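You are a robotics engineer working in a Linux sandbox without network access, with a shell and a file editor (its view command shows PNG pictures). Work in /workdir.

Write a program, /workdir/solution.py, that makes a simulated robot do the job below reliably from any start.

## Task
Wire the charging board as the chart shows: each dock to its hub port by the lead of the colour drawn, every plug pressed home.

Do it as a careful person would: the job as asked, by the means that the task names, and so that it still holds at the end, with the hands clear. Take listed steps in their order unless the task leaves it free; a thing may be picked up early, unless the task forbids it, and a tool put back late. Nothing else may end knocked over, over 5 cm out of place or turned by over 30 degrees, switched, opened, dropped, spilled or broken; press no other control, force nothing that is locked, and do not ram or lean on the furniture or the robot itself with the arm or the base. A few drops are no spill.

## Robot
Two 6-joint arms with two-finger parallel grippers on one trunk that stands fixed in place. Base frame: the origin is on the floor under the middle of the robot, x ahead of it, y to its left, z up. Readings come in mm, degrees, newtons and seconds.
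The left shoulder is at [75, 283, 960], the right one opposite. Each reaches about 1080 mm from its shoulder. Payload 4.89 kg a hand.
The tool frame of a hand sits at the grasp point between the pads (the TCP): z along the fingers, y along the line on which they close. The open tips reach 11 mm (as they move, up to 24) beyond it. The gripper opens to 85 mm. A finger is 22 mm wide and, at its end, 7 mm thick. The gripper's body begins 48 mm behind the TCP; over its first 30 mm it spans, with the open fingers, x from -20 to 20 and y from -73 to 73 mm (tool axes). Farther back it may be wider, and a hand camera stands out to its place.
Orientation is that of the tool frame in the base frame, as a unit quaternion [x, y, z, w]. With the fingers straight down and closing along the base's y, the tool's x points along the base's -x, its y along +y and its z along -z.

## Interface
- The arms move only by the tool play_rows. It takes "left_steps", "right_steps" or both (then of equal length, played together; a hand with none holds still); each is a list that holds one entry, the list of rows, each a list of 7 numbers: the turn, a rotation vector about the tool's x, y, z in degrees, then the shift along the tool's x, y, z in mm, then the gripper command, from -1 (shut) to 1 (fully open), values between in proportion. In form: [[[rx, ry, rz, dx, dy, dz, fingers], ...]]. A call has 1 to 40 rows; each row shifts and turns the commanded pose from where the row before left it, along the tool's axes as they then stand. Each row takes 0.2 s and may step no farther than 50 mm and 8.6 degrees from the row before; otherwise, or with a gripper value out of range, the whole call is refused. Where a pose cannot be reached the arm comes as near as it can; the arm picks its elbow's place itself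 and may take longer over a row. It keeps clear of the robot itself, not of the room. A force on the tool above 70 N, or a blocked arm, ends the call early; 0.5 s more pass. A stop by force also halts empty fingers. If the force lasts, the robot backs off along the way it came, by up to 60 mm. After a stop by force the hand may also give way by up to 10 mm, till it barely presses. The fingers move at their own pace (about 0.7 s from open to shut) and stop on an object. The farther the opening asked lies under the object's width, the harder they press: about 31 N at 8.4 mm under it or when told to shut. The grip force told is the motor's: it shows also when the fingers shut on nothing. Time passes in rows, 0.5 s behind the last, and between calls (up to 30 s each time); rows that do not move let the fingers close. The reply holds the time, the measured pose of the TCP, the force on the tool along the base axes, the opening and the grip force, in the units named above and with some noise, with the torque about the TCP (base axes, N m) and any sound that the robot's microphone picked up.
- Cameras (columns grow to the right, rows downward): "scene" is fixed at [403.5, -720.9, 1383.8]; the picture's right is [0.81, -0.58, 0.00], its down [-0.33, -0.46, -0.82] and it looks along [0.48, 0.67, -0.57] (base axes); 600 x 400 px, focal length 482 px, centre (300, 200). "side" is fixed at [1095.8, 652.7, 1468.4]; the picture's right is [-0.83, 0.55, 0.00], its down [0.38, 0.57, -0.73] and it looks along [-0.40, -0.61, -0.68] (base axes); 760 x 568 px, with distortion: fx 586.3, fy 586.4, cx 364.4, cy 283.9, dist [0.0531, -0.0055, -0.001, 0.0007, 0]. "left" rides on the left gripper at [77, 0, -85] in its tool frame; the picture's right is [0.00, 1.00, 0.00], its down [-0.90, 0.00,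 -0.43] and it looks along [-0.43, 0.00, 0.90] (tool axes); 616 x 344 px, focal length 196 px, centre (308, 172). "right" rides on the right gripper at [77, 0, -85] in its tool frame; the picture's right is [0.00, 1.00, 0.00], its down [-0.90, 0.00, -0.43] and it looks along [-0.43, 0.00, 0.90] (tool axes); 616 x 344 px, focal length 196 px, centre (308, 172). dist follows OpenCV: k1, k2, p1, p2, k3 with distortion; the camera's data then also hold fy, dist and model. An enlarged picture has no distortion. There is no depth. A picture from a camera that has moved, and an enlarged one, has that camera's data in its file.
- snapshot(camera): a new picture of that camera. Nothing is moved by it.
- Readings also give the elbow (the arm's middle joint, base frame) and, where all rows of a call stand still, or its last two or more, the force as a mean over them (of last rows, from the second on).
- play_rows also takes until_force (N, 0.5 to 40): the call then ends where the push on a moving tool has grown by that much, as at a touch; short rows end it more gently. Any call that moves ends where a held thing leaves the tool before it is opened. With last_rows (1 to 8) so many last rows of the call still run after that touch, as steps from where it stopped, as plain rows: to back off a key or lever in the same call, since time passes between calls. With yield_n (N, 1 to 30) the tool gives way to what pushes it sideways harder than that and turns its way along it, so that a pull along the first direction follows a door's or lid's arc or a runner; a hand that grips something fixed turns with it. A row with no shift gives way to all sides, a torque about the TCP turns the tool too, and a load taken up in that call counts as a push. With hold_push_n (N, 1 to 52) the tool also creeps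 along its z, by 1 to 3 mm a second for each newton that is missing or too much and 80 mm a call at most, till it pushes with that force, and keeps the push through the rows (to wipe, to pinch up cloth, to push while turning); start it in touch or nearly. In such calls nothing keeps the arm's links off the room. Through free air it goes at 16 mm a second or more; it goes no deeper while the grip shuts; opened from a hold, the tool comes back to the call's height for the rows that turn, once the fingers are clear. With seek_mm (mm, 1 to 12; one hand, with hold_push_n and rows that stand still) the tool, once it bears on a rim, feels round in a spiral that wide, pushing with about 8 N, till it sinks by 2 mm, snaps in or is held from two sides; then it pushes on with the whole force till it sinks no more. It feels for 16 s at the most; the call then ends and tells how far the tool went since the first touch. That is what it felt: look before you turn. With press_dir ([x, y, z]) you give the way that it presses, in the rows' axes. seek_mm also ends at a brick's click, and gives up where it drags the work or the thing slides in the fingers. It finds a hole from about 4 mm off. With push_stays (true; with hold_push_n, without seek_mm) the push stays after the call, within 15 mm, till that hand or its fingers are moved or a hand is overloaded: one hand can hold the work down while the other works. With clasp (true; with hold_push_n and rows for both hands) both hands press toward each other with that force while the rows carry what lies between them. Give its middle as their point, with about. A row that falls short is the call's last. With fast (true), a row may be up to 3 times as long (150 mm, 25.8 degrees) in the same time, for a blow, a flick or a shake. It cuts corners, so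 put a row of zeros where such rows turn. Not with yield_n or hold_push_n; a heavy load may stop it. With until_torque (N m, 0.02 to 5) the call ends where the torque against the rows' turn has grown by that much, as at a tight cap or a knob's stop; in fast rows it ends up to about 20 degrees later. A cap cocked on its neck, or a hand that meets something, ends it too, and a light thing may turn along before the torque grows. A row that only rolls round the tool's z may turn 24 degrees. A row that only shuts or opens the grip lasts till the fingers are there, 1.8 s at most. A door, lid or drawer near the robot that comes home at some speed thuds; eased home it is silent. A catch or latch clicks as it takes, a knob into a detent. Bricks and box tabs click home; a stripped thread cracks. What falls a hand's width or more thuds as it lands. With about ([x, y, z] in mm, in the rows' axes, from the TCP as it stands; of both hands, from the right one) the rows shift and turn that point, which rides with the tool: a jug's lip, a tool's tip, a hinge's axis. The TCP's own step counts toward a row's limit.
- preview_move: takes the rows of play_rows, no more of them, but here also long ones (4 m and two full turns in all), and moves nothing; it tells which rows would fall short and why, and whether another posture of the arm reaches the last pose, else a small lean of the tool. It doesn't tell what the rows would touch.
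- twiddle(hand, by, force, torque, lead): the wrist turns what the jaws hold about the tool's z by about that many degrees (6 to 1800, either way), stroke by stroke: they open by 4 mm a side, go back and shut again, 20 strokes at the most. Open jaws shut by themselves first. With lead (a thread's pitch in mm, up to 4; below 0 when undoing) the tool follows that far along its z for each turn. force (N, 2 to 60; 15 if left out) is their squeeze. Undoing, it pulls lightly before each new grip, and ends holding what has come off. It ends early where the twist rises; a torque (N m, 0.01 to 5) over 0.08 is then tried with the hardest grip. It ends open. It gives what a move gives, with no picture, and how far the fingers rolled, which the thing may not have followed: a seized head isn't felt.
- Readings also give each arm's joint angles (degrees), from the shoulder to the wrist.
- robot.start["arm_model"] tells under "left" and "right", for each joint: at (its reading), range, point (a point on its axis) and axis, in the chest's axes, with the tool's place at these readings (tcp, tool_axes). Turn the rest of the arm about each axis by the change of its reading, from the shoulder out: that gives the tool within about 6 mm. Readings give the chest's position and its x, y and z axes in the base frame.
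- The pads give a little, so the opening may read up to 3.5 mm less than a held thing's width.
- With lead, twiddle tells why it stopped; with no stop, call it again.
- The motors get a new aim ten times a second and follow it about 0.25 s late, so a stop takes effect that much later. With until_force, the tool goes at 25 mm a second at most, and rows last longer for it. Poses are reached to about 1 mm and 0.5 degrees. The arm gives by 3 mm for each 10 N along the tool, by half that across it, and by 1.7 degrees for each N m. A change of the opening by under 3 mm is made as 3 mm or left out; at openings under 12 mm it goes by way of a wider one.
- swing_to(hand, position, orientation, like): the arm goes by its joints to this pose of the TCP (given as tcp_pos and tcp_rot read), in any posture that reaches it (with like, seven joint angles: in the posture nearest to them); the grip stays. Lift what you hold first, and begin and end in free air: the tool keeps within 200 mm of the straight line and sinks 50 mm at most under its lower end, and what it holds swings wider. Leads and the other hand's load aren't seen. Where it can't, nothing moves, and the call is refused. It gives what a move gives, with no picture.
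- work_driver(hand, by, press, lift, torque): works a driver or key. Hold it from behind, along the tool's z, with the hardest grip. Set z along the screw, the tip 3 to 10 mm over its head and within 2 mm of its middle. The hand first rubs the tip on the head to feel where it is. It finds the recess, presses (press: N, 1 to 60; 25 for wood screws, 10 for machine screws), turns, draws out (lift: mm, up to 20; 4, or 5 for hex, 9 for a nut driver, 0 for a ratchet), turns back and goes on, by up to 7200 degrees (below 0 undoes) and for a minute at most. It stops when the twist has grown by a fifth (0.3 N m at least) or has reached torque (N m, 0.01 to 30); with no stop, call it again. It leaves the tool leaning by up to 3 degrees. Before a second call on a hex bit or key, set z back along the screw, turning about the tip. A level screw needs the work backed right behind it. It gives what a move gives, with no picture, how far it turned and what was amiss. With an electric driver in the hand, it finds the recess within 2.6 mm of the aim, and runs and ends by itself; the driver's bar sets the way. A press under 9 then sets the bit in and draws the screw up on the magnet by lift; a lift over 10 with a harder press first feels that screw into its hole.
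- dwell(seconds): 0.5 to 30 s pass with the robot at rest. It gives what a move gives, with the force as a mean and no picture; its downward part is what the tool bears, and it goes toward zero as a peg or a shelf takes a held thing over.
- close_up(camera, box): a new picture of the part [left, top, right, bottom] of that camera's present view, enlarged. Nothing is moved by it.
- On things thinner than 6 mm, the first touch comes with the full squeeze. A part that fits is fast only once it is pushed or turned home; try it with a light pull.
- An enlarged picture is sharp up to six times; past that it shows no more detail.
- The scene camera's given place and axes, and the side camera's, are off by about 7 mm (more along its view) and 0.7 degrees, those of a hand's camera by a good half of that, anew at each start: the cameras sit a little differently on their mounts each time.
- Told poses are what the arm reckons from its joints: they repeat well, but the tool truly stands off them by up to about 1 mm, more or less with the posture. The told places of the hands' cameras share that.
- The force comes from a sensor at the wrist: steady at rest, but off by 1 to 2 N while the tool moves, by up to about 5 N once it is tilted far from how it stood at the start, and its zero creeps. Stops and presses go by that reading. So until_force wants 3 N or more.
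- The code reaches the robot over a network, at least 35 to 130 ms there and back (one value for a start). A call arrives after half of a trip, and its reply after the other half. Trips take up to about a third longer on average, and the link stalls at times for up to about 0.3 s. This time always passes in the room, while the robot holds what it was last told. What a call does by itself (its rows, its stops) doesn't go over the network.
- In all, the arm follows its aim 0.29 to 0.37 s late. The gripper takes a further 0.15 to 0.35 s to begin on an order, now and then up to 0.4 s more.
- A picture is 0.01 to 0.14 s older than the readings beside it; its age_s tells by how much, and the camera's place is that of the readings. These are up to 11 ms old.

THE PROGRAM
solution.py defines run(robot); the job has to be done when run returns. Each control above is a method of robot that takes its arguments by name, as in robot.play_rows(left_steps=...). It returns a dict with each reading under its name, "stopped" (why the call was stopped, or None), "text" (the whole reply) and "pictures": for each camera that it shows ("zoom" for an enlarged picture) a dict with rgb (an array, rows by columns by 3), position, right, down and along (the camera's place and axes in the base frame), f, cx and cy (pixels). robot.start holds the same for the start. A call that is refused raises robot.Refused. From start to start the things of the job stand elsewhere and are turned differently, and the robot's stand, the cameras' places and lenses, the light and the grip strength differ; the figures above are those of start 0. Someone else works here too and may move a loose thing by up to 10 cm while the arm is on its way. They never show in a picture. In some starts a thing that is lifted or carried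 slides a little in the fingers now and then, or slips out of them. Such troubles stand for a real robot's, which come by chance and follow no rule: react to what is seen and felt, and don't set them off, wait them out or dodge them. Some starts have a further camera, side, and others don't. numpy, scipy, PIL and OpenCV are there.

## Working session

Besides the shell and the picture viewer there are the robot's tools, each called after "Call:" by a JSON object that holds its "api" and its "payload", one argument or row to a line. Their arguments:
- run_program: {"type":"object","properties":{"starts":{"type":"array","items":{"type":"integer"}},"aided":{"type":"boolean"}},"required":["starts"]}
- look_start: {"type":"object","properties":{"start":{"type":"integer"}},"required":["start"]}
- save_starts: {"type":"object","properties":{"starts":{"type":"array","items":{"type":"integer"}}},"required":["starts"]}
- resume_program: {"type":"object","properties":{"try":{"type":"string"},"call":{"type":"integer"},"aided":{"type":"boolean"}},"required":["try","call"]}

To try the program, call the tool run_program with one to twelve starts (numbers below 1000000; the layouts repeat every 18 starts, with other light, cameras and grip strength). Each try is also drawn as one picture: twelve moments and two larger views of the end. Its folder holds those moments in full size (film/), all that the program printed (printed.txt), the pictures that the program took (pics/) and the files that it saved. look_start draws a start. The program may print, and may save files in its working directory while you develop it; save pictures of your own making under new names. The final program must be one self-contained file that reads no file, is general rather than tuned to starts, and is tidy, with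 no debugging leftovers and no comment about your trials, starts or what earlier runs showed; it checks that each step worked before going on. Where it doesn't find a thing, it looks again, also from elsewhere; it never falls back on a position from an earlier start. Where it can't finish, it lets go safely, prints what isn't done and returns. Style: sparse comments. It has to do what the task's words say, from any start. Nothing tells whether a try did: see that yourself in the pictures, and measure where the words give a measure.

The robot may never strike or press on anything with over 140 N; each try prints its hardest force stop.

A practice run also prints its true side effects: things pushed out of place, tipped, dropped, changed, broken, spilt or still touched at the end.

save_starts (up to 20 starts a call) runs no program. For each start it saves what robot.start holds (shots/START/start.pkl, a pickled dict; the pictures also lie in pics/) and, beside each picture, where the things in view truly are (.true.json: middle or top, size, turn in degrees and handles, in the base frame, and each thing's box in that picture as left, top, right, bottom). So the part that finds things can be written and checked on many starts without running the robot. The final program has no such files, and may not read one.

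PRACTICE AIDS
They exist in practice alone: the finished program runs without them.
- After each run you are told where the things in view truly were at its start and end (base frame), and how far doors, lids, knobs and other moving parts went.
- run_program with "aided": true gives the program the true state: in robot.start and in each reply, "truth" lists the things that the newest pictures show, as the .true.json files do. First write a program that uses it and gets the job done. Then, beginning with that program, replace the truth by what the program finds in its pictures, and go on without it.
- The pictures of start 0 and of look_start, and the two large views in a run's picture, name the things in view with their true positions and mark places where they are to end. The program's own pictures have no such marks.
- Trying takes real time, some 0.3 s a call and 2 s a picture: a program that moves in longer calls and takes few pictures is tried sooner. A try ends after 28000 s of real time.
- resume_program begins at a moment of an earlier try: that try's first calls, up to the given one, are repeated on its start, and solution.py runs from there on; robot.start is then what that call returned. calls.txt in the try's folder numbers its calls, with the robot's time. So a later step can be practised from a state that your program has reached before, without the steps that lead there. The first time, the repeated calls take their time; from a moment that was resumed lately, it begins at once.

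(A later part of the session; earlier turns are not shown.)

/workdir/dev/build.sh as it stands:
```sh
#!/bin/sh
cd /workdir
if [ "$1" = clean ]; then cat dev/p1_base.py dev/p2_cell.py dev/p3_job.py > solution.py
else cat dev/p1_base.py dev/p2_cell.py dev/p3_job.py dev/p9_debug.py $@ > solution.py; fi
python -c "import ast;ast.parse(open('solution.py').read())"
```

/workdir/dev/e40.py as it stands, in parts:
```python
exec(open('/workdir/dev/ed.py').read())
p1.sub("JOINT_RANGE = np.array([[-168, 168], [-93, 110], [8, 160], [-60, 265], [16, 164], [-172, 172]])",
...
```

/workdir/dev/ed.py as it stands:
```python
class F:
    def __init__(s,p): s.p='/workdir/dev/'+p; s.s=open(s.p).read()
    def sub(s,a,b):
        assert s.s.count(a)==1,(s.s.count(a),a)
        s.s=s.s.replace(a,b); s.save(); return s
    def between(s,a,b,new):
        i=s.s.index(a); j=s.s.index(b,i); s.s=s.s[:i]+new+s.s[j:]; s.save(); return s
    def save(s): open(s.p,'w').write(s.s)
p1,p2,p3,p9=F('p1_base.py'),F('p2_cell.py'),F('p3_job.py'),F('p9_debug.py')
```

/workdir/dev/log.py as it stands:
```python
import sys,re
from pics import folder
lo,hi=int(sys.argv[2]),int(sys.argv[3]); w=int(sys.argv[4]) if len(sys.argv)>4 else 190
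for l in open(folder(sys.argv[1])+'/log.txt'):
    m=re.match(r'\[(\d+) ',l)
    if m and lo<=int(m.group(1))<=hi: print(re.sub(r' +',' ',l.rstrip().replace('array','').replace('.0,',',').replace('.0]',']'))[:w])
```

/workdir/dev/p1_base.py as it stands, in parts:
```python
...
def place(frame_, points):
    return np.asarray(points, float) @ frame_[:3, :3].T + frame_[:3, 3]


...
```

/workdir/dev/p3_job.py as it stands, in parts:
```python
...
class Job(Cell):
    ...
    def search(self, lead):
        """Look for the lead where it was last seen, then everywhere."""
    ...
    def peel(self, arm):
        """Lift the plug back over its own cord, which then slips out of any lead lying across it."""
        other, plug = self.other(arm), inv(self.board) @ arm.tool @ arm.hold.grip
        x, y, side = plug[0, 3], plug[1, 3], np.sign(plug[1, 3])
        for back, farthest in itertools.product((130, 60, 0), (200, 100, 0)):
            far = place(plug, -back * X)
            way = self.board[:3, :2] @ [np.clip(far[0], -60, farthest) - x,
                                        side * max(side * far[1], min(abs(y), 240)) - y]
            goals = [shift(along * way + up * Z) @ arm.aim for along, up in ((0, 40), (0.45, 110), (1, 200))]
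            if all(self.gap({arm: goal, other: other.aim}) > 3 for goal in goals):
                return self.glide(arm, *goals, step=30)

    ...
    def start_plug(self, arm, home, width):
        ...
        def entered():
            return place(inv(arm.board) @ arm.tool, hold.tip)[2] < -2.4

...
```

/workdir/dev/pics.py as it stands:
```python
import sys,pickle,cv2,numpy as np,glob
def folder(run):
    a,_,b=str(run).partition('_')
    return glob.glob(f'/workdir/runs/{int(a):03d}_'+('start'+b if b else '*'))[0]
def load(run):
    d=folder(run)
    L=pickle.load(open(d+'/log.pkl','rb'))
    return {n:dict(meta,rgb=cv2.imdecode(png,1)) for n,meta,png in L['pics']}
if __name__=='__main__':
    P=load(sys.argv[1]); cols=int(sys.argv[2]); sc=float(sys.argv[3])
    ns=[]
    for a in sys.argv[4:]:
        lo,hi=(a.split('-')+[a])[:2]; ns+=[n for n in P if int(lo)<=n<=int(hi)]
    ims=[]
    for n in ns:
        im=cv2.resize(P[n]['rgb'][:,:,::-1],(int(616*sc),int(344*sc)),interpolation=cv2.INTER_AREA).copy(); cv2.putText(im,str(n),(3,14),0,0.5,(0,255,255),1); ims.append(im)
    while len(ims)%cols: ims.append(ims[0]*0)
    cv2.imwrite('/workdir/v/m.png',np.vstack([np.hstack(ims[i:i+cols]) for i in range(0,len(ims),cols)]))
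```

```bash
cd /workdir && python dev/log.py 31_111 64 104 200; echo; python dev/log.py 31_115 22 72 200
```

```text
[65 160s] == pick_up orange
[70 169s] find_plugs [(17, ([917.94, 326.53, 746.17]), 146, ([-0.01, 0.44]), 0.79, 1.0), (11, ([952.64, 302.71, 744.26]), -34, ([-0.01, 0.13]), 0.9, 1.0)] []
[70 169s] pick hub cost 26.6 slant 76 open 29.5 width 17 roll -0.44 tool [ 55.56 -13.61 0. ]
[72 173s] fit 1 orange 17 moved [ 0.16 0.18 -0.01 -0.01 0. 0.3 ] score 0.62 cov 1.00
[74 176s] push 4 False nudge [ 0.2 -0.82 0. ] tool [922.1 332.9 765.3] err [-0.62 0.72 0.2 ] F [0, 0.2, 2]
[76 177s] fit 1 orange 17 moved [-1.16 0.41 0. -0. 0. 0.09] score 0.57 cov 0.97
[76 177s] left open 16.7 28.6 grip [ 1.89 -0.41 20.9 ] slant 76.2 over -2.4 fit 00
[77 180s] == take_hanging left orange
[82 197s] find_plugs [(11, ([710.87, -12.23, 977.85]), 177, ([-1. , -0.05]), 0.85, 0.92)] []
[82 197s] options [(23, 11, 0, [87, 34, -3]), (30, 10, 0, [-3, 38, -1]), (53, 11, 0.5, [87, 35, -1]), (60, 10, 0.5, [-3, 36, -0])]
[85 201s] fit 1 orange 11 moved [ 0.02 -1.91 1.21 0.56 0.01 -0.37] score 0.94 cov 1.00
[88 204s] fit 1 orange 11 moved [ 0.01 -0.48 0.32 -0. 0.09 0.08] score 0.99 cov 0.96
[88 204s] right open 11.2 28.8 grip [ 4.5 0.48 17.08] slant 34.5 over -2.6 fit 11
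[88 204s] == let_hang left orange
[92 236s] == take_hanging right orange
[97 250s] find_plugs [(17, ([706.68, 18.57, 987.19]), -110, ([-0.99, 0.08]), 0.95, 0.7)] []
[97 250s] options [(22, 17, 0, [-20, 43, -5]), (52, 17, 0.5, [-20, 39, -2]), (82, 17, 1, [-20, 35, 0])]
[100 253s] fit 1 orange 17 moved [ 0.03 -0.38 0.25 0.03 0.08 -0.12] score 0.99 cov 1.00
[103 256s] fit 1 orange 17 moved [ 0.02 -0.63 -0.25 0. 0.05 0.04] score 0.93 cov 0.99
[103 256s] left open 16.7 29.0 grip [ 2.71 0.63 17.23] slant 34.7 over -1.7 fit 11
[103 256s] == plug_in right orange
[104 271s] stance right cost 23 yaw 90 watch [10. 50. 0.]

[22 52s] survey [('red', ([ 597.55, -325.43, 743.32]), set()), ('orange', ([841.19, 173.44, 743.32]), set()), ('green', ([553.56, 154.04, 743.32]), set()), ('blue', ([ 846.34, -318.72, 743.32]), set()
[22 52s] == pick_up blue
[27 58s] find_plugs [(17, ([ 846.01, -318.41, 745.18]), -152, ([-0.04, 0.41]), 0.81, 1.0), (13, ([ 882.93, -297.81, 742.62]), -151, ([-0.04, -0.14]), 0.83, 1.0)] []
[27 58s] pick dock cost 4.5 slant 50 open 24.9 width 13 roll 0.00 tool [-61.75 -37.94 0. ]
[29 64s] fit 1 blue 13 moved [ 0.63 0.28 -0. -0.01 -0.04 0.59] score 0.99 cov 1.00
[31 67s] push 4 True nudge [-1.03 -0.25 -0. ] tool [ 889.9 -310.5 765. ] err [1.36 0.18 0. ] F [0.6, 2.7, 3.1]
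[33 68s] fit 1 blue 13 moved [-0.28 -0.08 -0. -0. 0. 0.08] score 0.98 cov 1.00
[33 68s] right open 13.1 32.8 grip [-1.16 0.08 27.34] slant 50.2 over -3.8 fit 10
[34 72s] == take_hanging right blue
[39 88s] find_plugs [(17, ([681.63, 2.75, 983.56]), 160, ([-1. , 0.02]), 0.87, 0.9)] []
[39 88s] options [(8, 17, 0, [-110, 36, -1]), (37, 17, 0.5, [-110, 36, -1]), (68, 17, 1, [-110, 35, 0])]
[42 93s] fit 1 blue 17 moved [ 0.01 0.97 -0.22 -2.93 -0.03 1.08] score 0.98 cov 1.00
[45 95s] fit 1 blue 17 moved [-0.01 -0.68 -0.65 -0. 0.1 0.01] score 0.91 cov 1.00
[45 95s] left open 17.3 32.0 grip [ 2.24 0.68 19.79] slant 34.8 over -3.5 fit 11
[45 95s] == plug_in right blue
[46 110s] stance right cost 0 yaw 0 watch [-80. 50. 0.]
[48 121s] socket [101. 0. 0.] off [ 1.31 -0.07 0. ] score 0.99
[49 121s] socket [101. 0. 0.] off [-0.07 -0.52 0. ] score 0.99
[49 121s] fit 2 blue 13 moved [ 0.37 0.27 0.44 0.01 -6.16 -0.1 ] score 0.86 cov 0.97 [765.31 -58.48 815.95] tilt 5.8 []
[49 121s] right open 12.8 33.4 grip [-0.59 -0.2 27.23] slant 56.4 over -3.1 fit 00
[49 121s] !! setback the blue plug needs a new grip
[49 121s] == let_hang right blue
[53 149s] == take_hanging left blue
[58 163s] find_plugs [(13, ([694.89, -4.73, 988.28]), -56, ([-0.97, -0.15]), 0.9, 0.8)] []
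[58 163s] options [(5, 13, 0, [34, 45, 9]), (32, 8, 0, [123, 44, -10]), (35, 13, 0.5, [34, 40, 4]), (63, 8, 0.5, [123, 39, -5])]
[61 166s] fit 1 blue 13 moved [ 0.02 0.11 0.87 0.53 -0.14 -0.33] score 0.99 cov 1.00
[64 169s] fit 1 blue 13 moved [-0.02 0.29 -1.21 0. 0.26 -0.03] score 0.99 cov 1.00
[64 169s] right open 12.8 33.1 grip [ 3.46 -0.29 19.03] slant 35.0 over -2.6 fit 11
[64 169s] == plug_in right blue
[65 183s] stance right cost 0 yaw 0 watch [-80. 50. 0.]
[67 194s] socket [101. 0. 0.] off [ 0.8 -0.08 0. ] score 0.94
[68 194s] socket [101. 0. 0.] off [-0.3 -0.04 0. ] score 0.94
[68 194s] fit 2 blue 13 moved [ 0.55 -0.05 0.31 -0. -0.54 0.01] score 0.82 cov 1.00 [765.29 -59.32 814.78] tilt 0.5 []
[68 194s] right open 12.8 33.3 grip [ 4.03 -0.23 19.31] slant 35.5 over -3.1 fit 11
[71 198s] push 11 True nudge [-0.37 -0.54 0. ] tool [756.8 -58.7 816.1] err [1.16 0.34 0. ] F [-1.6, -3.3, -1.4] tip [ 0.27 0.37 -3.11]
[72 200s] ~ heard: snap
[72 200s] push 22 True nudge 0 tool [756.8 -58.8 812.1] err [1.16 0.24 0. ] F [-2.7, -2.5, 0.6] tip [ 0.2 0.19 -7.12]
```

```bash
cd /workdir && cat > dev/t51.py <<'EOF'
import re,glob,sys,numpy as np
np.set_printoptions(precision=0,suppress=True,linewidth=200)
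def vec(s): return np.array([float(x) for x in s.replace(',',' ').split()])
for f in sorted(sum((glob.glob('/workdir/runs/%03d_*/log.txt'%int(r)) for r in sys.argv[1:]),[])):
    spots={};out=[];col=None;big=[]
    for l in open(f,errors='ignore'):
        if 'survey' in l:
            for c,v in re.findall(r"\('(\w+)', array\(\[([^\]]*)\]",l): spots[c]=vec(v)
        m=re.search(r'== pick_up +(\w+)',l)
        if m: col=m[1]
        if 'find_plugs' in l and col:
            ps=[vec(v) for v in re.findall(r'\(\d+, array\(\[([^\]]*)\]',l)]
            if ps and col in spots: out.append('%s %.0f'%(col,min(np.linalg.norm((p-spots[col])[:2]) for p in ps)))
            col=None
        m=re.search(r'\[(\d+) .*fit 2 (\w+) \d+ moved \[([^\]]*)\]',l)
        if m:
            v=vec(m[3])
            if np.linalg.norm(v[:3])>2.5 or np.abs(v[3:]).max()>9: big.append((int(m[1]),m[2],v.round(1).tolist()))
    print(f.split('/')[-2],out,big)
EOF
python dev/t51.py 28 29 30 31
```

```text
028_start33 ['blue 1', 'orange 1', 'green 1', 'purple 1', 'red 2'] [(97, 'orange', [1.3, 1.1, 1.9, 0.0, -2.1, -0.1]), (144, 'green', [1.8, 1.8, 0.8, 0.0, -1.3, -0.2]), (238, 'red', [0.8, 2.1, -1.8, -0.0, 0.1, 0.1])]
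029_start48 ['blue 2', 'orange 1', 'green 1', 'red 1', 'purple 1'] [(149, 'green', [2.3, -0.6, 1.1, 0.0, -1.8, 0.2])]
030_start34 ['blue 1', 'orange 1', 'green 0', 'red 1', 'purple 1'] []
030_start35 ['blue 0', 'orange 1', 'green 1', 'red 1', 'purple 1'] []
030_start44 ['blue 2', 'green 1', 'red 1', 'purple 1', 'orange 18'] [(227, 'orange', [0.8, 2.0, 1.4, 0.0, -1.2, -0.2])]
030_start47 ['blue 0', 'orange 1', 'green 1', 'red 2', 'purple 28'] []
030_start49 ['blue 1', 'orange 1', 'green 2', 'red 1', 'purple 1'] []
030_start50 ['blue 1', 'orange 1', 'green 2', 'red 2', 'purple 211', 'purple 214'] [(133, 'green', [2.4, 1.5, 0.6, 0.0, -3.5, -0.1])]
031_start108 ['blue 1', 'orange 0', 'green 1', 'red 1', 'purple 1'] [(140, 'green', [-1.0, 0.6, 2.2, -0.0, 1.2, -0.1]), (234, 'purple', [1.2, -0.5, -3.2, -0.0, 2.7, 0.2])]
031_start109 ['blue 1', 'orange 1', 'green 1', 'red 1', 'purple 0'] [(100, 'orange', [0.9, 0.2, -0.5, -0.1, -12.1, 0.2]), (217, 'purple', [2.5, -0.2, -1.4, -0.0, 0.6, 0.0])]
031_start110 ['blue 1', 'orange 0', 'green 1', 'red 1', 'purple 0'] [(225, 'purple', [3.6, 0.7, -2.6, -0.0, -0.7, 0.1])]
031_start111 ['blue 1', 'orange 2', 'green 2', 'red 2', 'purple 1'] []
031_start112 ['blue 0', 'orange 1', 'green 1', 'red 1', 'purple 0'] []
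031_start113 ['blue 0', 'orange 1', 'green 1', 'red 1', 'purple 0'] []
031_start114 ['blue 1', 'orange 1', 'green 2', 'red 1', 'purple 0'] []
031_start115 ['blue 0', 'orange 1', 'green 1', 'red 1', 'purple 1'] [(195, 'red', [2.5, -0.5, 0.8, 0.0, -1.6, 0.0])]
031_start117 ['blue 1', 'orange 0', 'green 1', 'red 1', 'purple 1'] []
031_start118 ['blue 1', 'orange 0', 'green 1', 'red 1', 'purple 0'] []
031_start119 ['blue 0', 'orange 1', 'green 1', 'red 1', 'purple 36'] []
031_start122 ['blue 1', 'orange 1', 'green 2', 'red 2', 'purple 190'] []
```

```bash
cd /workdir && grep -a "==\|pick \|survey\|setback" runs/031_start122/log.txt | cut -c1-330; python dev/pics.py 31_122 3 0.66 20-22 105-128 188-196
```

```text
[22 52s] survey [('red', array([ 541.66, -203.57,  742.36]), set()), ('orange', array([732.35, 405.22, 742.36]), set()), ('green', array([478.62, 383.87, 742.36]), {'purple'}), ('blue', array([ 765.08, -176.32,  742.36]), set()), ('purple', array([533.03, 331.57, 742.36]), {'green'})]
[22 52s] == pick_up  blue
[27 59s]   pick dock cost 3.0 slant 35 open 24.9 width 13 roll 0.00 tool [-68.99 -53.52   0.  ]
[34 73s] == take_hanging right blue
[45 98s] == plug_in right blue
[55 134s] == plug_in left blue
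[64 148s] == pick_up  orange
[69 156s]   pick hub cost 12.7 slant 35 open 28.9 width 17 roll -0.00 tool [122.6  -55.73   0.  ]
[76 169s] == take_hanging left orange
[87 193s] == plug_in right orange
[97 228s] == plug_in left orange
[106 240s] == pick_up  green
[111 248s]   pick dock cost 15.5 slant 42 open 18.9 width 11 roll 0.00 tool [ 99.22 -44.97   0.42]
[118 260s] == take_hanging left green
[129 285s] == plug_in left green
[139 325s] == plug_in right green
[148 338s] == pick_up  red
[153 346s]   pick hub cost 31.7 slant 35 open 28.9 width 17 roll -0.00 tool [-118.93  -55.      0.  ]
[160 359s] == take_hanging right red
[171 382s] == plug_in left red
[181 423s] == plug_in right red
[190 436s] == pick_up  purple
[198 448s]   pick hub cost 36.8 slant 35 open 28.9 width 17 roll -0.00 tool [132.86 -54.98   0.  ]
[205 460s] == take_hanging left purple
[216 483s] == plug_in right purple
[226 520s] == plug_in left purple
[235 533s] == inspect
```

View /workdir/v/m.png

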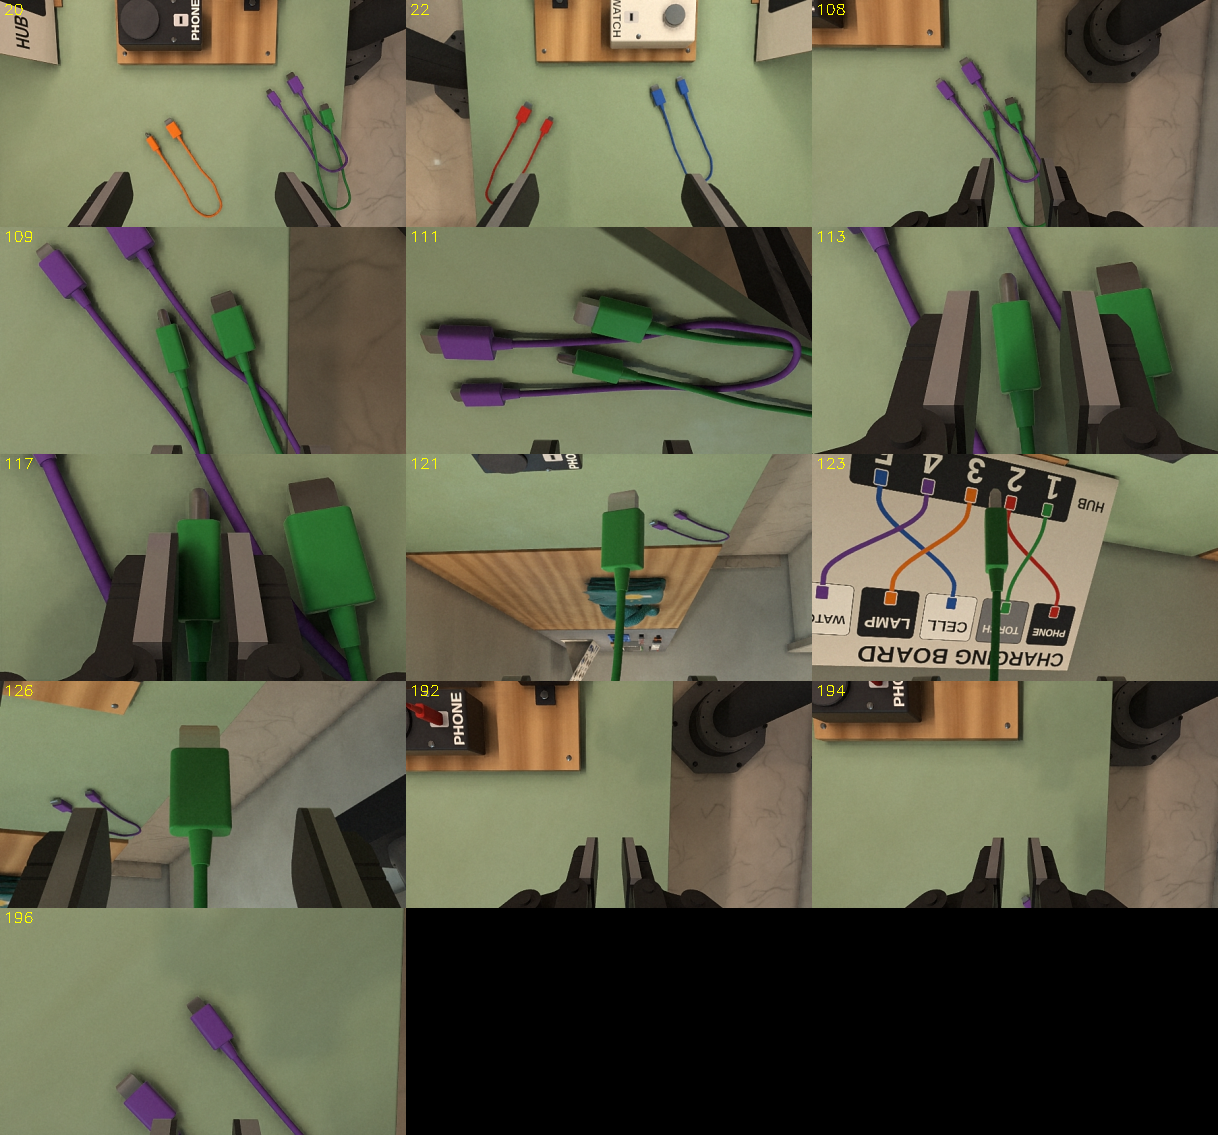

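```bash
cd /workdir && python - <<'EOF'
exec(open('dev/ed.py').read())
p3.sub("return place(inv(arm.board) @ arm.tool, hold.tip)[2] < -2.4","return place(inv(arm.board) @ arm.tool, hold.tip)[2] < -0.27 * hold.kind.metal")
p3.sub("np.clip(far[0], -60, farthest)","np.clip(far[0], 0, farthest)")
EOF
dev/build.sh
cat > dev/chk.py <<'EOF'
"""check a pasted truth line: python dev/chk.py RUN -> from printed.txt if it holds the truth"""
EOF
rm dev/chk.py; cat runs/031_start122/printed.txt | cut -c1-200
```

```text
all leads are home
[245 548s] END pics 82 cpu 28
```

Call:
{"api": "run_program", "payload": {
  "starts": [140,158,176,194,212,230,116,134,137,121,139,123]
}}

```text
start 140: the program ran to its end; ended at 569 s after 249 calls; force stops 0; side effects: none; picture: runs/032_start140/film.png
truly, at the start (base frame, mm): red lead middle [516.0, -296.0, 742.0]; red plug middle [544.0, -203.0, 744.0], turned -29.0 degrees; red plug middle [581.0, -223.0, 744.0], turned -29.0 degrees; green lead middle [466.0, 479.0, 743.0]; green plug middle [480.0, 383.0, 745.0], turned -161.0 degrees; green plug middle [512.0, 392.0, 745.0], turned -163.0 degrees; blue lead middle [820.0, -256.0, 742.0]; blue plug middle [765.0, -176.0, 744.0], turned 22.0 degrees; blue plug middle [804.0, -160.0, 744.0], turned 22.0 degrees; orange lead middle [699.0, 497.0, 742.0]; orange plug middle [733.0, 405.0, 744.0], turned -147.0 degrees; orange plug middle [768.0, 428.0, 745.0], turned -147.0 degrees; purple lead middle [493.0, 419.0, 743.0]; purple plug middle [534.0, 332.0, 744.0], turned -148.0 degrees; purple plug middle [567.0, 355.0, 744.0], turned -143.0 degrees
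truly, at the end (base frame, mm): red lead middle [648.0, 181.0, 816.0]; red plug middle [614.0, 132.0, 796.0], turned 90.0 degrees; red plug middle [715.0, 250.0, 796.0], turned 90.0 degrees; green lead middle [669.0, 147.0, 878.0]; green plug middle [615.0, 174.0, 796.0], turned -89.0 degrees; green plug middle [715.0, 170.0, 796.0], turned 0.0 degrees; blue lead middle [682.0, 18.0, 826.0]; blue plug middle [614.0, 6.0, 796.0], turned -88.0 degrees; blue plug middle [715.0, 90.0, 796.0], turned 90.0 degrees; orange lead middle [686.0, 85.0, 829.0]; orange plug middle [614.0, 90.0, 796.0], turned 91.0 degrees; orange plug middle [715.0, 10.0, 796.0], turned 0.0 degrees; purple lead middle [686.0, 9.0, 845.0]; purple plug middle [614.0, 48.0, 796.0], turned -90.0 degrees; purple plug middle [714.0, -70.0, 796.0], turned 89.0 degrees
[223 533s] == regrip left purple
all leads are home
[249 569s] END pics 82 cpu 31

start 158: the program ran to its end; ended at 643 s after 253 calls; force stops 0; side effects: none; picture: runs/032_start158/film.png
truly, at the start (base frame, mm): red lead middle [517.0, -296.0, 742.0]; red plug middle [544.0, -203.0, 744.0], turned -29.0 degrees; red plug middle [581.0, -223.0, 744.0], turned -29.0 degrees; green lead middle [466.0, 479.0, 743.0]; green plug middle [480.0, 383.0, 745.0], turned -161.0 degrees; green plug middle [512.0, 392.0, 745.0], turned -163.0 degrees; blue lead middle [820.0, -256.0, 742.0]; blue plug middle [765.0, -176.0, 744.0], turned 22.0 degrees; blue plug middle [804.0, -160.0, 744.0], turned 22.0 degrees; orange lead middle [699.0, 497.0, 742.0]; orange plug middle [733.0, 406.0, 744.0], turned -147.0 degrees; orange plug middle [768.0, 428.0, 745.0], turned -147.0 degrees; purple lead middle [493.0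, 419.0, 743.0]; purple plug middle [534.0, 332.0, 744.0], turned -148.0 degrees; purple plug middle [567.0, 355.0, 744.0], turned -143.0 degrees
truly, at the end (base frame, mm): red lead middle [655.0, 178.0, 829.0]; red plug middle [614.0, 132.0, 796.0], turned 89.0 degrees; red plug middle [715.0, 250.0, 796.0], turned 90.0 degrees; green lead middle [673.0, 126.0, 855.0]; green plug middle [614.0, 174.0, 796.0], turned -90.0 degrees; green plug middle [715.0, 170.0, 796.0], turned -1.0 degrees; blue lead middle [697.0, 1.0, 832.0]; blue plug middle [614.0, 6.0, 796.0], turned 90.0 degrees; blue plug middle [715.0, 88.0, 797.0], turned -90.0 degrees; orange lead middle [686.0, 84.0, 821.0]; orange plug middle [614.0, 90.0, 796.0], turned 91.0 degrees; orange plug middle [715.0, 10.0, 796.0], turned -1.0 degrees; purple lead middle [688.0, 12.0, 862.0]; purple plug middle [614.0, 48.0, 796.0], turned -90.0 degrees; purple plug middle [715.0, -70.0, 796.0], turned -90.0 degrees
[251 628s] == unplug  blue
[251 628s] !! setback no room for both hands
[251 628s] == unplug  blue
[251 628s] !! setback no room for both hands
[251 628s] == unplug  blue
[251 628s] !! setback no room for both hands
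[251 628s] == unplug  blue
[251 628s] !! setback no room for both hands
[251 628s] == unplug  blue
[251 628s] !! setback no room for both hands
[251 628s] == unplug  blue
[251 628s] !! setback no room for both hands
[251 628s] == unplug  blue
[251 628s] !! setback no room for both hands
[251 628s] == unplug  blue
[251 628s] !! setback no room for both hands
[251 628s] == unplug  blue
[251 628s] !! setback no room for both hands
[251 628s] == unplug  blue
[251 628s] !! setback no room for both hands
[251 628s] == unplug  blue
[251 628s] !! setback no room for both hands
[251 628s] == unplug  blue
[251 628s] !! setback no room for both hands
[251 628s] == unplug  blue
[251 628s] !! setback no room for both hands
[251 628s] == unplug  blue
[251 628s] !! setback no room for both hands
[251 628s] == unplug  blue
[251 628s] !! setback no room for both hands
  File "solution.py", line 1676, in _setback
    if LOG['n'] == MAXSET + 1: raise RuntimeError('too many setbacks')
RuntimeError: too many setbacks
giving up: too many setbacks
not done: the blue lead (hub plug home, dock plug started)
[253 643s] END pics 83 cpu 44

start 176: the program ran to its end; ended at 584 s after 247 calls; force stops 0; side effects: none; picture: runs/032_start176/film.png
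truly, at the start (base frame, mm): red lead middle [516.0, -296.0, 742.0]; red plug middle [544.0, -203.0, 744.0], turned -29.0 degrees; red plug middle [581.0, -223.0, 744.0], turned -29.0 degrees; green lead middle [466.0, 479.0, 743.0]; green plug middle [480.0, 383.0, 745.0], turned -161.0 degrees; green plug middle [512.0, 392.0, 745.0], turned -163.0 degrees; blue lead middle [820.0, -256.0, 742.0]; blue plug middle [765.0, -176.0, 744.0], turned 22.0 degrees; blue plug middle [804.0, -160.0, 744.0], turned 22.0 degrees; orange lead middle [699.0, 497.0, 742.0]; orange plug middle [733.0, 405.0, 744.0], turned -147.0 degrees; orange plug middle [768.0, 428.0, 745.0], turned -147.0 degrees; purple lead middle [493.0, 419.0, 743.0]; purple plug middle [534.0, 332.0, 744.0], turned -148.0 degrees; purple plug middle [567.0, 355.0, 744.0], turned -143.0 degrees
truly, at the end (base frame, mm): red lead middle [649.0, 182.0, 827.0]; red plug middle [614.0, 132.0, 796.0], turned 90.0 degrees; red plug middle [715.0, 250.0, 796.0], turned 90.0 degrees; green lead middle [665.0, 155.0, 880.0]; green plug middle [613.0, 174.0, 796.0], turned -90.0 degrees; green plug middle [715.0, 170.0, 796.0], turned -1.0 degrees; blue lead middle [682.0, 18.0, 828.0]; blue plug middle [614.0, 6.0, 796.0], turned -90.0 degrees; blue plug middle [715.0, 90.0, 796.0], turned 90.0 degrees; orange lead middle [686.0, 84.0, 832.0]; orange plug middle [614.0, 90.0, 796.0], turned 90.0 degrees; orange plug middle [715.0, 10.0, 796.0], turned 0.0 degrees; purple lead middle [675.0, -2.0, 857.0]; purple plug middle [614.0, 48.0, 796.0], turned 91.0 degrees; purple plug middle [715.0, -70.0, 796.0], turned -91.0 degrees
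all leads are home
[247 584s] END pics 82 cpu 28

start 194: the program ran to its end; ended at 814 s after 346 calls; force stops 0; side effects: none; picture: runs/032_start194/film.png
truly, at the start (base frame, mm): red lead middle [516.0, -296.0, 742.0]; red plug middle [544.0, -203.0, 744.0], turned -29.0 degrees; red plug middle [581.0, -223.0, 744.0], turned -29.0 degrees; green lead middle [466.0, 479.0, 743.0]; green plug middle [480.0, 383.0, 745.0], turned -161.0 degrees; green plug middle [512.0, 392.0, 745.0], turned -163.0 degrees; blue lead middle [820.0, -256.0, 742.0]; blue plug middle [765.0, -176.0, 744.0], turned 22.0 degrees; blue plug middle [804.0, -160.0, 744.0], turned 22.0 degrees; orange lead middle [699.0, 497.0, 742.0]; orange plug middle [733.0, 405.0, 744.0], turned -147.0 degrees; orange plug middle [768.0, 428.0, 745.0], turned -147.0 degrees; purple lead middle [493.0, 419.0, 743.0]; purple plug middle [534.0, 332.0, 744.0], turned -148.0 degrees; purple plug middle [567.0, 355.0, 744.0], turned -143.0 degrees
truly, at the end (base frame, mm): red lead middle [650.0, 181.0, 827.0]; red plug middle [614.0, 132.0, 796.0], turned 90.0 degrees; red plug middle [715.0, 250.0, 796.0], turned 90.0 degrees; green lead middle [667.0, 153.0, 880.0]; green plug middle [614.0, 174.0, 796.0], turned -90.0 degrees; green plug middle [715.0, 170.0, 796.0], turned 0.0 degrees; blue lead middle [684.0, 18.0, 823.0]; blue plug middle [615.0, 6.0, 796.0], turned -90.0 degrees; blue plug middle [715.0, 90.0, 796.0], turned 90.0 degrees; orange lead middle [685.0, 83.0, 825.0]; orange plug middle [614.0, 90.0, 796.0], turned 90.0 degrees; orange plug middle [715.0, 10.0, 796.0], turned 0.0 degrees; purple lead middle [692.0, 13.0, 840.0]; purple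 plug middle [614.0, 48.0, 796.0], turned 90.0 degrees; purple plug middle [715.0, -70.0, 796.0], turned -90.0 degrees
[89 215s] !! setback the fingers have closed to 13.3 mm, not on the orange plug
[220 514s] !! setback the fingers have closed to 0.0 mm, not on the purple plug
[264 624s] == regrip left purple
[286 669s] !! setback the purple plug needs a new grip
[286 669s] == unplug  purple
[292 678s]    ~ heard: pop
[293 678s] == let_hang left purple
[327 788s] == regrip left purple
all leads are home
[346 813s] END pics 112 cpu 41

start 212: the program ran to its end; ended at 581 s after 249 calls; force stops 0; side effects: none; picture: runs/032_start212/film.png
truly, at the start (base frame, mm): red lead middle [517.0, -296.0, 742.0]; red plug middle [544.0, -203.0, 744.0], turned -29.0 degrees; red plug middle [581.0, -223.0, 744.0], turned -29.0 degrees; green lead middle [466.0, 479.0, 743.0]; green plug middle [480.0, 383.0, 745.0], turned -161.0 degrees; green plug middle [512.0, 392.0, 745.0], turned -163.0 degrees; blue lead middle [820.0, -256.0, 742.0]; blue plug middle [765.0, -176.0, 744.0], turned 22.0 degrees; blue plug middle [804.0, -160.0, 744.0], turned 22.0 degrees; orange lead middle [699.0, 497.0, 742.0]; orange plug middle [733.0, 406.0, 744.0], turned -147.0 degrees; orange plug middle [768.0, 428.0, 745.0], turned -147.0 degrees; purple lead middle [493.0, 419.0, 743.0]; purple plug middle [534.0, 332.0, 744.0], turned -148.0 degrees; purple plug middle [567.0, 355.0, 744.0], turned -143.0 degrees
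truly, at the end (base frame, mm): red lead middle [669.0, 179.0, 812.0]; red plug middle [614.0, 132.0, 796.0], turned 90.0 degrees; red plug middle [715.0, 250.0, 796.0], turned 90.0 degrees; green lead middle [663.0, 129.0, 861.0]; green plug middle [613.0, 174.0, 796.0], turned -90.0 degrees; green plug middle [715.0, 170.0, 796.0], turned 0.0 degrees; blue lead middle [684.0, 18.0, 827.0]; blue plug middle [614.0, 6.0, 796.0], turned -89.0 degrees; blue plug middle [715.0, 90.0, 796.0], turned 90.0 degrees; orange lead middle [686.0, 80.0, 848.0]; orange plug middle [614.0, 90.0, 796.0], turned 90.0 degrees; orange plug middle [715.0, 10.0, 796.0], turned 0.0 degrees; purple lead middle [660.0, 1.0, 839.0]; purple plug middle [614.0, 48.0, 796.0], turned 89.0 degrees; purple plug middle [715.0, -70.0, 796.0], turned 90.0 degrees
all leads are home
[249 581s] END pics 84 cpu 31

start 230: the program ran to its end; ended at 581 s after 249 calls; force stops 0; side effects: none; picture: runs/032_start230/film.png
truly, at the start (base frame, mm): red lead middle [516.0, -296.0, 742.0]; red plug middle [544.0, -203.0, 744.0], turned -29.0 degrees; red plug middle [581.0, -223.0, 744.0], turned -29.0 degrees; green lead middle [466.0, 479.0, 743.0]; green plug middle [480.0, 383.0, 745.0], turned -161.0 degrees; green plug middle [512.0, 392.0, 745.0], turned -163.0 degrees; blue lead middle [820.0, -256.0, 742.0]; blue plug middle [765.0, -176.0, 744.0], turned 22.0 degrees; blue plug middle [804.0, -160.0, 744.0], turned 22.0 degrees; orange lead middle [699.0, 497.0, 742.0]; orange plug middle [733.0, 405.0, 744.0], turned -147.0 degrees; orange plug middle [768.0, 428.0, 745.0], turned -147.0 degrees; purple lead middle [493.0, 419.0, 743.0]; purple plug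 middle [534.0, 332.0, 744.0], turned -148.0 degrees; purple plug middle [567.0, 355.0, 744.0], turned -143.0 degrees
truly, at the end (base frame, mm): red lead middle [650.0, 181.0, 827.0]; red plug middle [614.0, 132.0, 796.0], turned 90.0 degrees; red plug middle [715.0, 250.0, 796.0], turned 90.0 degrees; green lead middle [669.0, 154.0, 880.0]; green plug middle [615.0, 174.0, 796.0], turned -90.0 degrees; green plug middle [715.0, 170.0, 796.0], turned -1.0 degrees; blue lead middle [684.0, 19.0, 829.0]; blue plug middle [614.0, 6.0, 796.0], turned -90.0 degrees; blue plug middle [715.0, 90.0, 796.0], turned 90.0 degrees; orange lead middle [687.0, 85.0, 832.0]; orange plug middle [614.0, 90.0, 796.0], turned 90.0 degrees; orange plug middle [715.0, 10.0, 796.0], turned 0.0 degrees; purple lead middle [674.0, -2.0, 857.0]; purple plug middle [613.0, 48.0, 797.0], turned 89.0 degrees; purple plug middle [715.0, -70.0, 796.0], turned -90.0 degrees
[136 336s] == regrip left green
all leads are home
[249 581s] END pics 83 cpu 32

start 116: the program ran to its end; ended at 713 s after 320 calls; force stops 0; side effects: none; picture: runs/032_start116/film.png
truly, at the start (base frame, mm): red lead middle [679.0, -324.0, 742.0]; red plug middle [659.0, -227.0, 744.0], turned 0.0 degrees; red plug middle [701.0, -231.0, 744.0], turned -1.0 degrees; green lead middle [612.0, 347.0, 742.0]; green plug middle [566.0, 260.0, 744.0], turned 164.0 degrees; green plug middle [606.0, 248.0, 745.0], turned 164.0 degrees; blue lead middle [757.0, -371.0, 742.0]; blue plug middle [762.0, -273.0, 744.0], turned -13.0 degrees; blue plug middle [797.0, -285.0, 744.0], turned -15.0 degrees; orange lead middle [816.0, 405.0, 743.0]; orange plug middle [843.0, 307.0,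 744.0], turned -158.0 degrees; orange plug middle [860.0, 326.0, 745.0], turned -165.0 degrees; purple lead middle [769.0, 409.0, 743.0]; purple plug middle [719.0, 332.0, 744.0], turned 169.0 degrees; purple plug middle [763.0, 306.0, 744.0], turned 166.0 degrees
truly, at the end (base frame, mm): red lead middle [717.0, 135.0, 806.0]; red plug middle [664.0, 82.0, 796.0], turned 90.0 degrees; red plug middle [765.0, 200.0, 796.0], turned 90.0 degrees; green lead middle [714.0, 143.0, 812.0]; green plug middle [665.0, 124.0, 796.0], turned 90.0 degrees; green plug middle [765.0, 119.0, 796.0], turned -91.0 degrees; blue lead middle [748.0, -44.0, 835.0]; blue plug middle [664.0, -44.0, 796.0], turned 90.0 degrees; blue plug middle [765.0, 40.0, 796.0], turned -89.0 degrees; orange lead middle [736.0, 27.0, 843.0]; orange plug middle [665.0, 40.0, 796.0], turned -90.0 degrees; orange plug middle [765.0, -40.0, 796.0], turned 90.0 degrees; purple lead middle [736.0, -39.0, 864.0]; purple plug middle [664.0, -2.0, 796.0], turned -90.0 degrees; purple plug middle [765.0, -120.0, 796.0], turned -90.0 degrees
[75 167s] !! setback the fingers have met something
[277 622s] == unplug  green
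[283 632s]    ~ heard: pop
[284 632s] == unplug  green
[290 642s]    ~ heard: pop
all leads are home
[320 713s] END pics 108 cpu 39

start 134: the program ran to its end; ended at 1176 s after 542 calls; force stops 0; side effects: none; picture: runs/032_start134/film.png
truly, at the start (base frame, mm): red lead middle [679.0, -324.0, 742.0]; red plug middle [659.0, -227.0, 744.0], turned 0.0 degrees; red plug middle [701.0, -231.0, 744.0], turned -1.0 degrees; green lead middle [612.0, 347.0, 742.0]; green plug middle [566.0, 260.0, 744.0], turned 164.0 degrees; green plug middle [606.0, 248.0, 745.0], turned 164.0 degrees; blue lead middle [757.0, -371.0, 742.0]; blue plug middle [762.0, -273.0, 744.0], turned -13.0 degrees; blue plug middle [797.0, -285.0, 744.0], turned -15.0 degrees; orange lead middle [816.0, 405.0, 743.0]; orange plug middle [843.0, 307.0, 744.0], turned -158.0 degrees; orange plug middle [860.0, 326.0, 745.0], turned -165.0 degrees; purple lead middle [769.0, 409.0, 743.0]; purple plug middle [719.0, 332.0, 744.0], turned 169.0 degrees; purple plug middle [763.0, 306.0, 744.0], turned 166.0 degrees
truly, at the end (base frame, mm): red lead middle [713.0, 129.0, 815.0]; red plug middle [664.0, 82.0, 796.0], turned 90.0 degrees; red plug middle [765.0, 200.0, 796.0], turned 90.0 degrees; green lead middle [721.0, 145.0, 843.0]; green plug middle [664.0, 124.0, 796.0], turned -90.0 degrees; green plug middle [765.0, 120.0, 796.0], turned 179.0 degrees; blue lead middle [743.0, -43.0, 818.0]; blue plug middle [664.0, -44.0, 796.0], turned 89.0 degrees; blue plug middle [765.0, 40.0, 796.0], turned -90.0 degrees; orange lead middle [735.0, 26.0, 846.0]; orange plug middle [664.0, 40.0, 796.0], turned -90.0 degrees; orange plug middle [765.0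, -40.0, 796.0], turned 90.0 degrees; purple lead middle [721.0, -35.0, 818.0]; purple plug middle [664.0, -2.0, 796.0], turned -89.0 degrees; purple plug middle [765.0, -120.0, 796.0], turned 90.0 degrees
[75 165s] !! setback the fingers have met something
[215 495s] == pinch_cord  purple
[223 511s] !! setback the fingers have missed the purple cord
[237 537s] == pinch_cord  purple
[243 550s] == lay_down left purple
[244 556s]    ~ heard: pop, pop
[251 570s] == pinch_cord  purple
[257 578s] == lay_down left purple
[258 584s]    ~ heard: thud, thud
[258 584s]    STOP stopped in row 25 (left hand): the held thing left the tool; the commanded pose is now the measured one
[258 584s] !! setback a plug has left the fingers
[281 625s] !! setback no free way for the arms
[281 625s] !! setback no free way for the arms
[281 625s] !! setback no free way for the arms
[281 625s] !! setback no free way for the arms
[281 625s] == let_hang right purple
[283 631s] == lay_down left purple
[283 631s] !! setback no free way for the arms
[330 728s] !! setback the loose green plug hangs the wrong way round
[339 746s] !! setback the loose green plug hangs the wrong way round
[346 762s] !! setback the loose green plug hangs the wrong way round
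[346 762s] == lay_down left green
[353 780s] == pinch_cord  green
[359 790s] == lay_down left green
[390 853s] !! setback the loose green plug is not in sight
[403 878s] !! setback the loose green plug is not in sight
[416 902s] !! setback the loose green plug is not in sight
[416 902s] == lay_down left green
[490 1063s] == let_hang right purple
all leads are home
[542 1176s] END pics 184 cpu 64

start 137: the program ran to its end; ended at 95 s after 54 calls; force stops 0; side effects: none; picture: runs/032_start137/film.png
truly, at the start (base frame, mm): red lead middle [647.0, -481.0, 742.0]; red plug middle [596.0, -399.0, 744.0], turned 19.0 degrees; red plug middle [636.0, -385.0, 744.0], turned 19.0 degrees; green lead middle [657.0, 276.0, 743.0]; green plug middle [620.0, 186.0, 744.0], turned 170.0 degrees; green plug middle [661.0, 178.0, 745.0], turned 172.0 degrees; blue lead middle [779.0, -461.0, 742.0]; blue plug middle [785.0, -364.0, 744.0], turned -16.0 degrees; blue plug middle [825.0, -376.0, 744.0], turned -16.0 degrees; orange lead middle [953.0, 152.0, 742.0]; orange plug middle [935.0, 56.0, 744.0], turned -178.0 degrees; orange plug middle [977.0, 56.0, 745.0], turned -178.0 degrees; purple lead middle [711.0, 302.0, 743.0]; purple plug middle [728.0, 210.0, 744.0], turned -157.0 degrees; purple plug middle [767.0, 220.0, 744.0], turned -156.0 degrees
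truly, at the end (base frame, mm): red lead middle [647.0, -481.0, 742.0]; red plug middle [596.0, -399.0, 744.0], turned 19.0 degrees; red plug middle [636.0, -385.0, 744.0], turned 19.0 degrees; green lead middle [657.0, 276.0, 743.0]; green plug middle [620.0, 186.0, 744.0], turned 170.0 degrees; green plug middle [661.0, 178.0, 745.0], turned 172.0 degrees; blue lead middle [779.0, -461.0, 742.0]; blue plug middle [785.0, -364.0, 744.0], turned -16.0 degrees; blue plug middle [825.0, -376.0, 744.0], turned -16.0 degrees; orange lead middle [953.0, 152.0, 742.0]; orange plug middle [935.0, 56.0, 744.0], turned -178.0 degrees; orange plug middle [977.0, 56.0, 745.0], turned -178.0 degrees; purple lead middle [711.0, 302.0, 743.0]; purple plug middle [728.0, 210.0, 744.0], turned -157.0 degrees; purple plug middle [767.0, 220.0, 744.0], turned -156.0 degrees
[52 91s] !! setback the chart can't be read
giving up: the chart can't be read
not done: no lead is wired
[54 95s] END pics 27 cpu 16

start 121: the program ran to its end; ended at 569 s after 245 calls; force stops 0; side effects: none; picture: runs/032_start121/film.png
truly, at the start (base frame, mm): red lead middle [601.0, -284.0, 742.0]; red plug middle [555.0, -199.0, 744.0], turned 16.0 degrees; red plug middle [595.0, -187.0, 744.0], turned 16.0 degrees; green lead middle [599.0, 447.0, 742.0]; green plug middle [605.0, 349.0, 744.0], turned -164.0 degrees; green plug middle [646.0, 360.0, 746.0], turned -164.0 degrees; blue lead middle [694.0, -294.0, 742.0]; blue plug middle [687.0, -197.0, 744.0], turned -9.0 degrees; blue plug middle [729.0, -204.0, 744.0], turned -9.0 degrees; orange lead middle [832.0, 437.0, 742.0]; orange plug middle [781.0, 353.0, 744.0], turned 161.0 degrees; orange plug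 middle [821.0, 340.0, 745.0], turned 161.0 degrees; purple lead middle [656.0, 338.0, 743.0]; purple plug middle [605.0, 267.0, 744.0], turned -147.0 degrees; purple plug middle [640.0, 290.0, 744.0], turned -147.0 degrees
truly, at the end (base frame, mm): red lead middle [700.0, 132.0, 827.0]; red plug middle [664.0, 82.0, 796.0], turned 91.0 degrees; red plug middle [765.0, 200.0, 796.0], turned 90.0 degrees; green lead middle [716.0, 117.0, 882.0]; green plug middle [664.0, 124.0, 796.0], turned -89.0 degrees; green plug middle [765.0, 120.0, 796.0], turned 1.0 degrees; blue lead middle [748.0, -48.0, 832.0]; blue plug middle [665.0, -44.0, 796.0], turned 90.0 degrees; blue plug middle [765.0, 38.0, 797.0], turned -90.0 degrees; orange lead middle [737.0, 35.0, 821.0]; orange plug middle [664.0, 40.0, 796.0], turned 91.0 degrees; orange plug middle [765.0, -40.0, 796.0], turned 0.0 degrees; purple lead middle [735.0, -48.0, 847.0]; purple plug middle [664.0, -2.0, 796.0], turned 90.0 degrees; purple plug middle [765.0, -120.0, 796.0], turned -90.0 degrees
all leads are home
[245 569s] END pics 82 cpu 31

start 139: the program ran to its end; ended at 596 s after 243 calls; force stops 0; side effects: none; picture: runs/032_start139/film.png
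truly, at the start (base frame, mm): red lead middle [601.0, -284.0, 742.0]; red plug middle [555.0, -199.0, 744.0], turned 16.0 degrees; red plug middle [595.0, -187.0, 744.0], turned 16.0 degrees; green lead middle [599.0, 447.0, 742.0]; green plug middle [605.0, 349.0, 744.0], turned -164.0 degrees; green plug middle [646.0, 360.0, 746.0], turned -164.0 degrees; blue lead middle [694.0, -294.0, 742.0]; blue plug middle [687.0, -197.0, 744.0], turned -9.0 degrees; blue plug middle [729.0, -204.0, 744.0], turned -9.0 degrees; orange lead middle [832.0, 437.0, 742.0]; orange plug middle [781.0, 353.0, 744.0], turned 161.0 degrees; orange plug middle [821.0, 340.0, 745.0], turned 161.0 degrees; purple lead middle [656.0, 338.0, 743.0]; purple plug middle [605.0, 267.0, 744.0], turned -147.0 degrees; purple plug middle [640.0, 290.0, 744.0], turned -147.0 degrees
truly, at the end (base frame, mm): red lead middle [701.0, 131.0, 827.0]; red plug middle [664.0, 82.0, 796.0], turned 90.0 degrees; red plug middle [765.0, 200.0, 796.0], turned 89.0 degrees; green lead middle [717.0, 119.0, 882.0]; green plug middle [665.0, 124.0, 796.0], turned -90.0 degrees; green plug middle [765.0, 120.0, 796.0], turned 1.0 degrees; blue lead middle [747.0, -44.0, 834.0]; blue plug middle [664.0, -44.0, 796.0], turned 90.0 degrees; blue plug middle [765.0, 40.0, 796.0], turned -90.0 degrees; orange lead middle [737.0, 36.0, 821.0]; orange plug middle [664.0, 40.0, 796.0], turned 90.0 degrees; orange plug middle [765.0, -40.0, 796.0], turned 0.0 degrees; purple lead middle [736.0, -48.0, 849.0]; purple plug middle [664.0, -2.0, 796.0], turned 90.0 degrees; purple plug middle [765.0, -120.0, 796.0], turned -90.0 degrees
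all leads are home
[243 595s] END pics 81 cpu 32

start 123: the program ran to its end; ended at 610 s after 244 calls; force stops 0; side effects: none; picture: runs/032_start123/film.png
truly, at the start (base frame, mm): red lead middle [617.0, -270.0, 742.0]; red plug middle [557.0, -193.0, 744.0], turned 26.0 degrees; red plug middle [595.0, -175.0, 744.0], turned 26.0 degrees; green lead middle [515.0, 293.0, 742.0]; green plug middle [551.0, 202.0, 744.0], turned -146.0 degrees; green plug middle [586.0, 225.0, 745.0], turned -146.0 degrees; blue lead middle [648.0, -352.0, 743.0]; blue plug middle [673.0, -258.0, 745.0], turned -29.0 degrees; blue plug middle [710.0, -279.0, 744.0], turned -25.0 degrees; orange lead middle [928.0, 256.0, 742.0]; orange plug middle [889.0, 166.0, 744.0], turned 169.0 degrees; orange plug middle [931.0, 158.0, 745.0], turned 169.0 degrees; purple lead middle [698.0, 401.0, 742.0]; purple plug middle [696.0, 304.0, 744.0], turned -169.0 degrees; purple plug middle [737.0, 313.0, 744.0], turned -169.0 degrees
truly, at the end (base frame, mm): red lead middle [709.0, 81.0, 820.0]; red plug middle [664.0, 32.0, 796.0], turned 90.0 degrees; red plug middle [765.0, 150.0, 796.0], turned 90.0 degrees; green lead middle [727.0, 125.0, 827.0]; green plug middle [664.0, 74.0, 796.0], turned 90.0 degrees; green plug middle [765.0, 70.0, 796.0], turned -90.0 degrees; blue lead middle [719.0, -71.0, 814.0]; blue plug middle [664.0, -94.0, 796.0], turned 90.0 degrees; blue plug middle [765.0, -11.0, 797.0], turned 91.0 degrees; orange lead middle [733.0, -21.0, 832.0]; orange plug middle [664.0, -10.0, 796.0], turned -91.0 degrees; orange plug middle [765.0, -90.0, 796.0], turned 89.0 degrees; purple lead middle [716.0, -101.0, 802.0]; purple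 plug middle [664.0, -52.0, 796.0], turned 90.0 degrees; purple plug middle [765.0, -170.0, 796.0], turned 89.0 degrees
all leads are home
[244 610s] END pics 81 cpu 32
```

```bash
cd /workdir; cut -c1-200 runs/032_start137/log.txt; python dev/pics.py 32_137 3 0.66 1-22
```

```text
[8 21s] calib right [ 714.15 -109.43  784.8     0.      0.     -0.03] [ 1.48 -3.57 -1.03  0.31  0.26 -0.15] [0.98 1.   1.01]
[22 50s] calib left [ 713.76 -108.73  782.55    0.      0.      0.36] [-0.8   0.53 -2.   -0.12 -0.05 -0.86] [1. 1. 1.]
[52 91s] !! setback the chart can't be read
giving up: the chart can't be read
not done: no lead is wired
[54 95s] END pics 27 cpu 16
```

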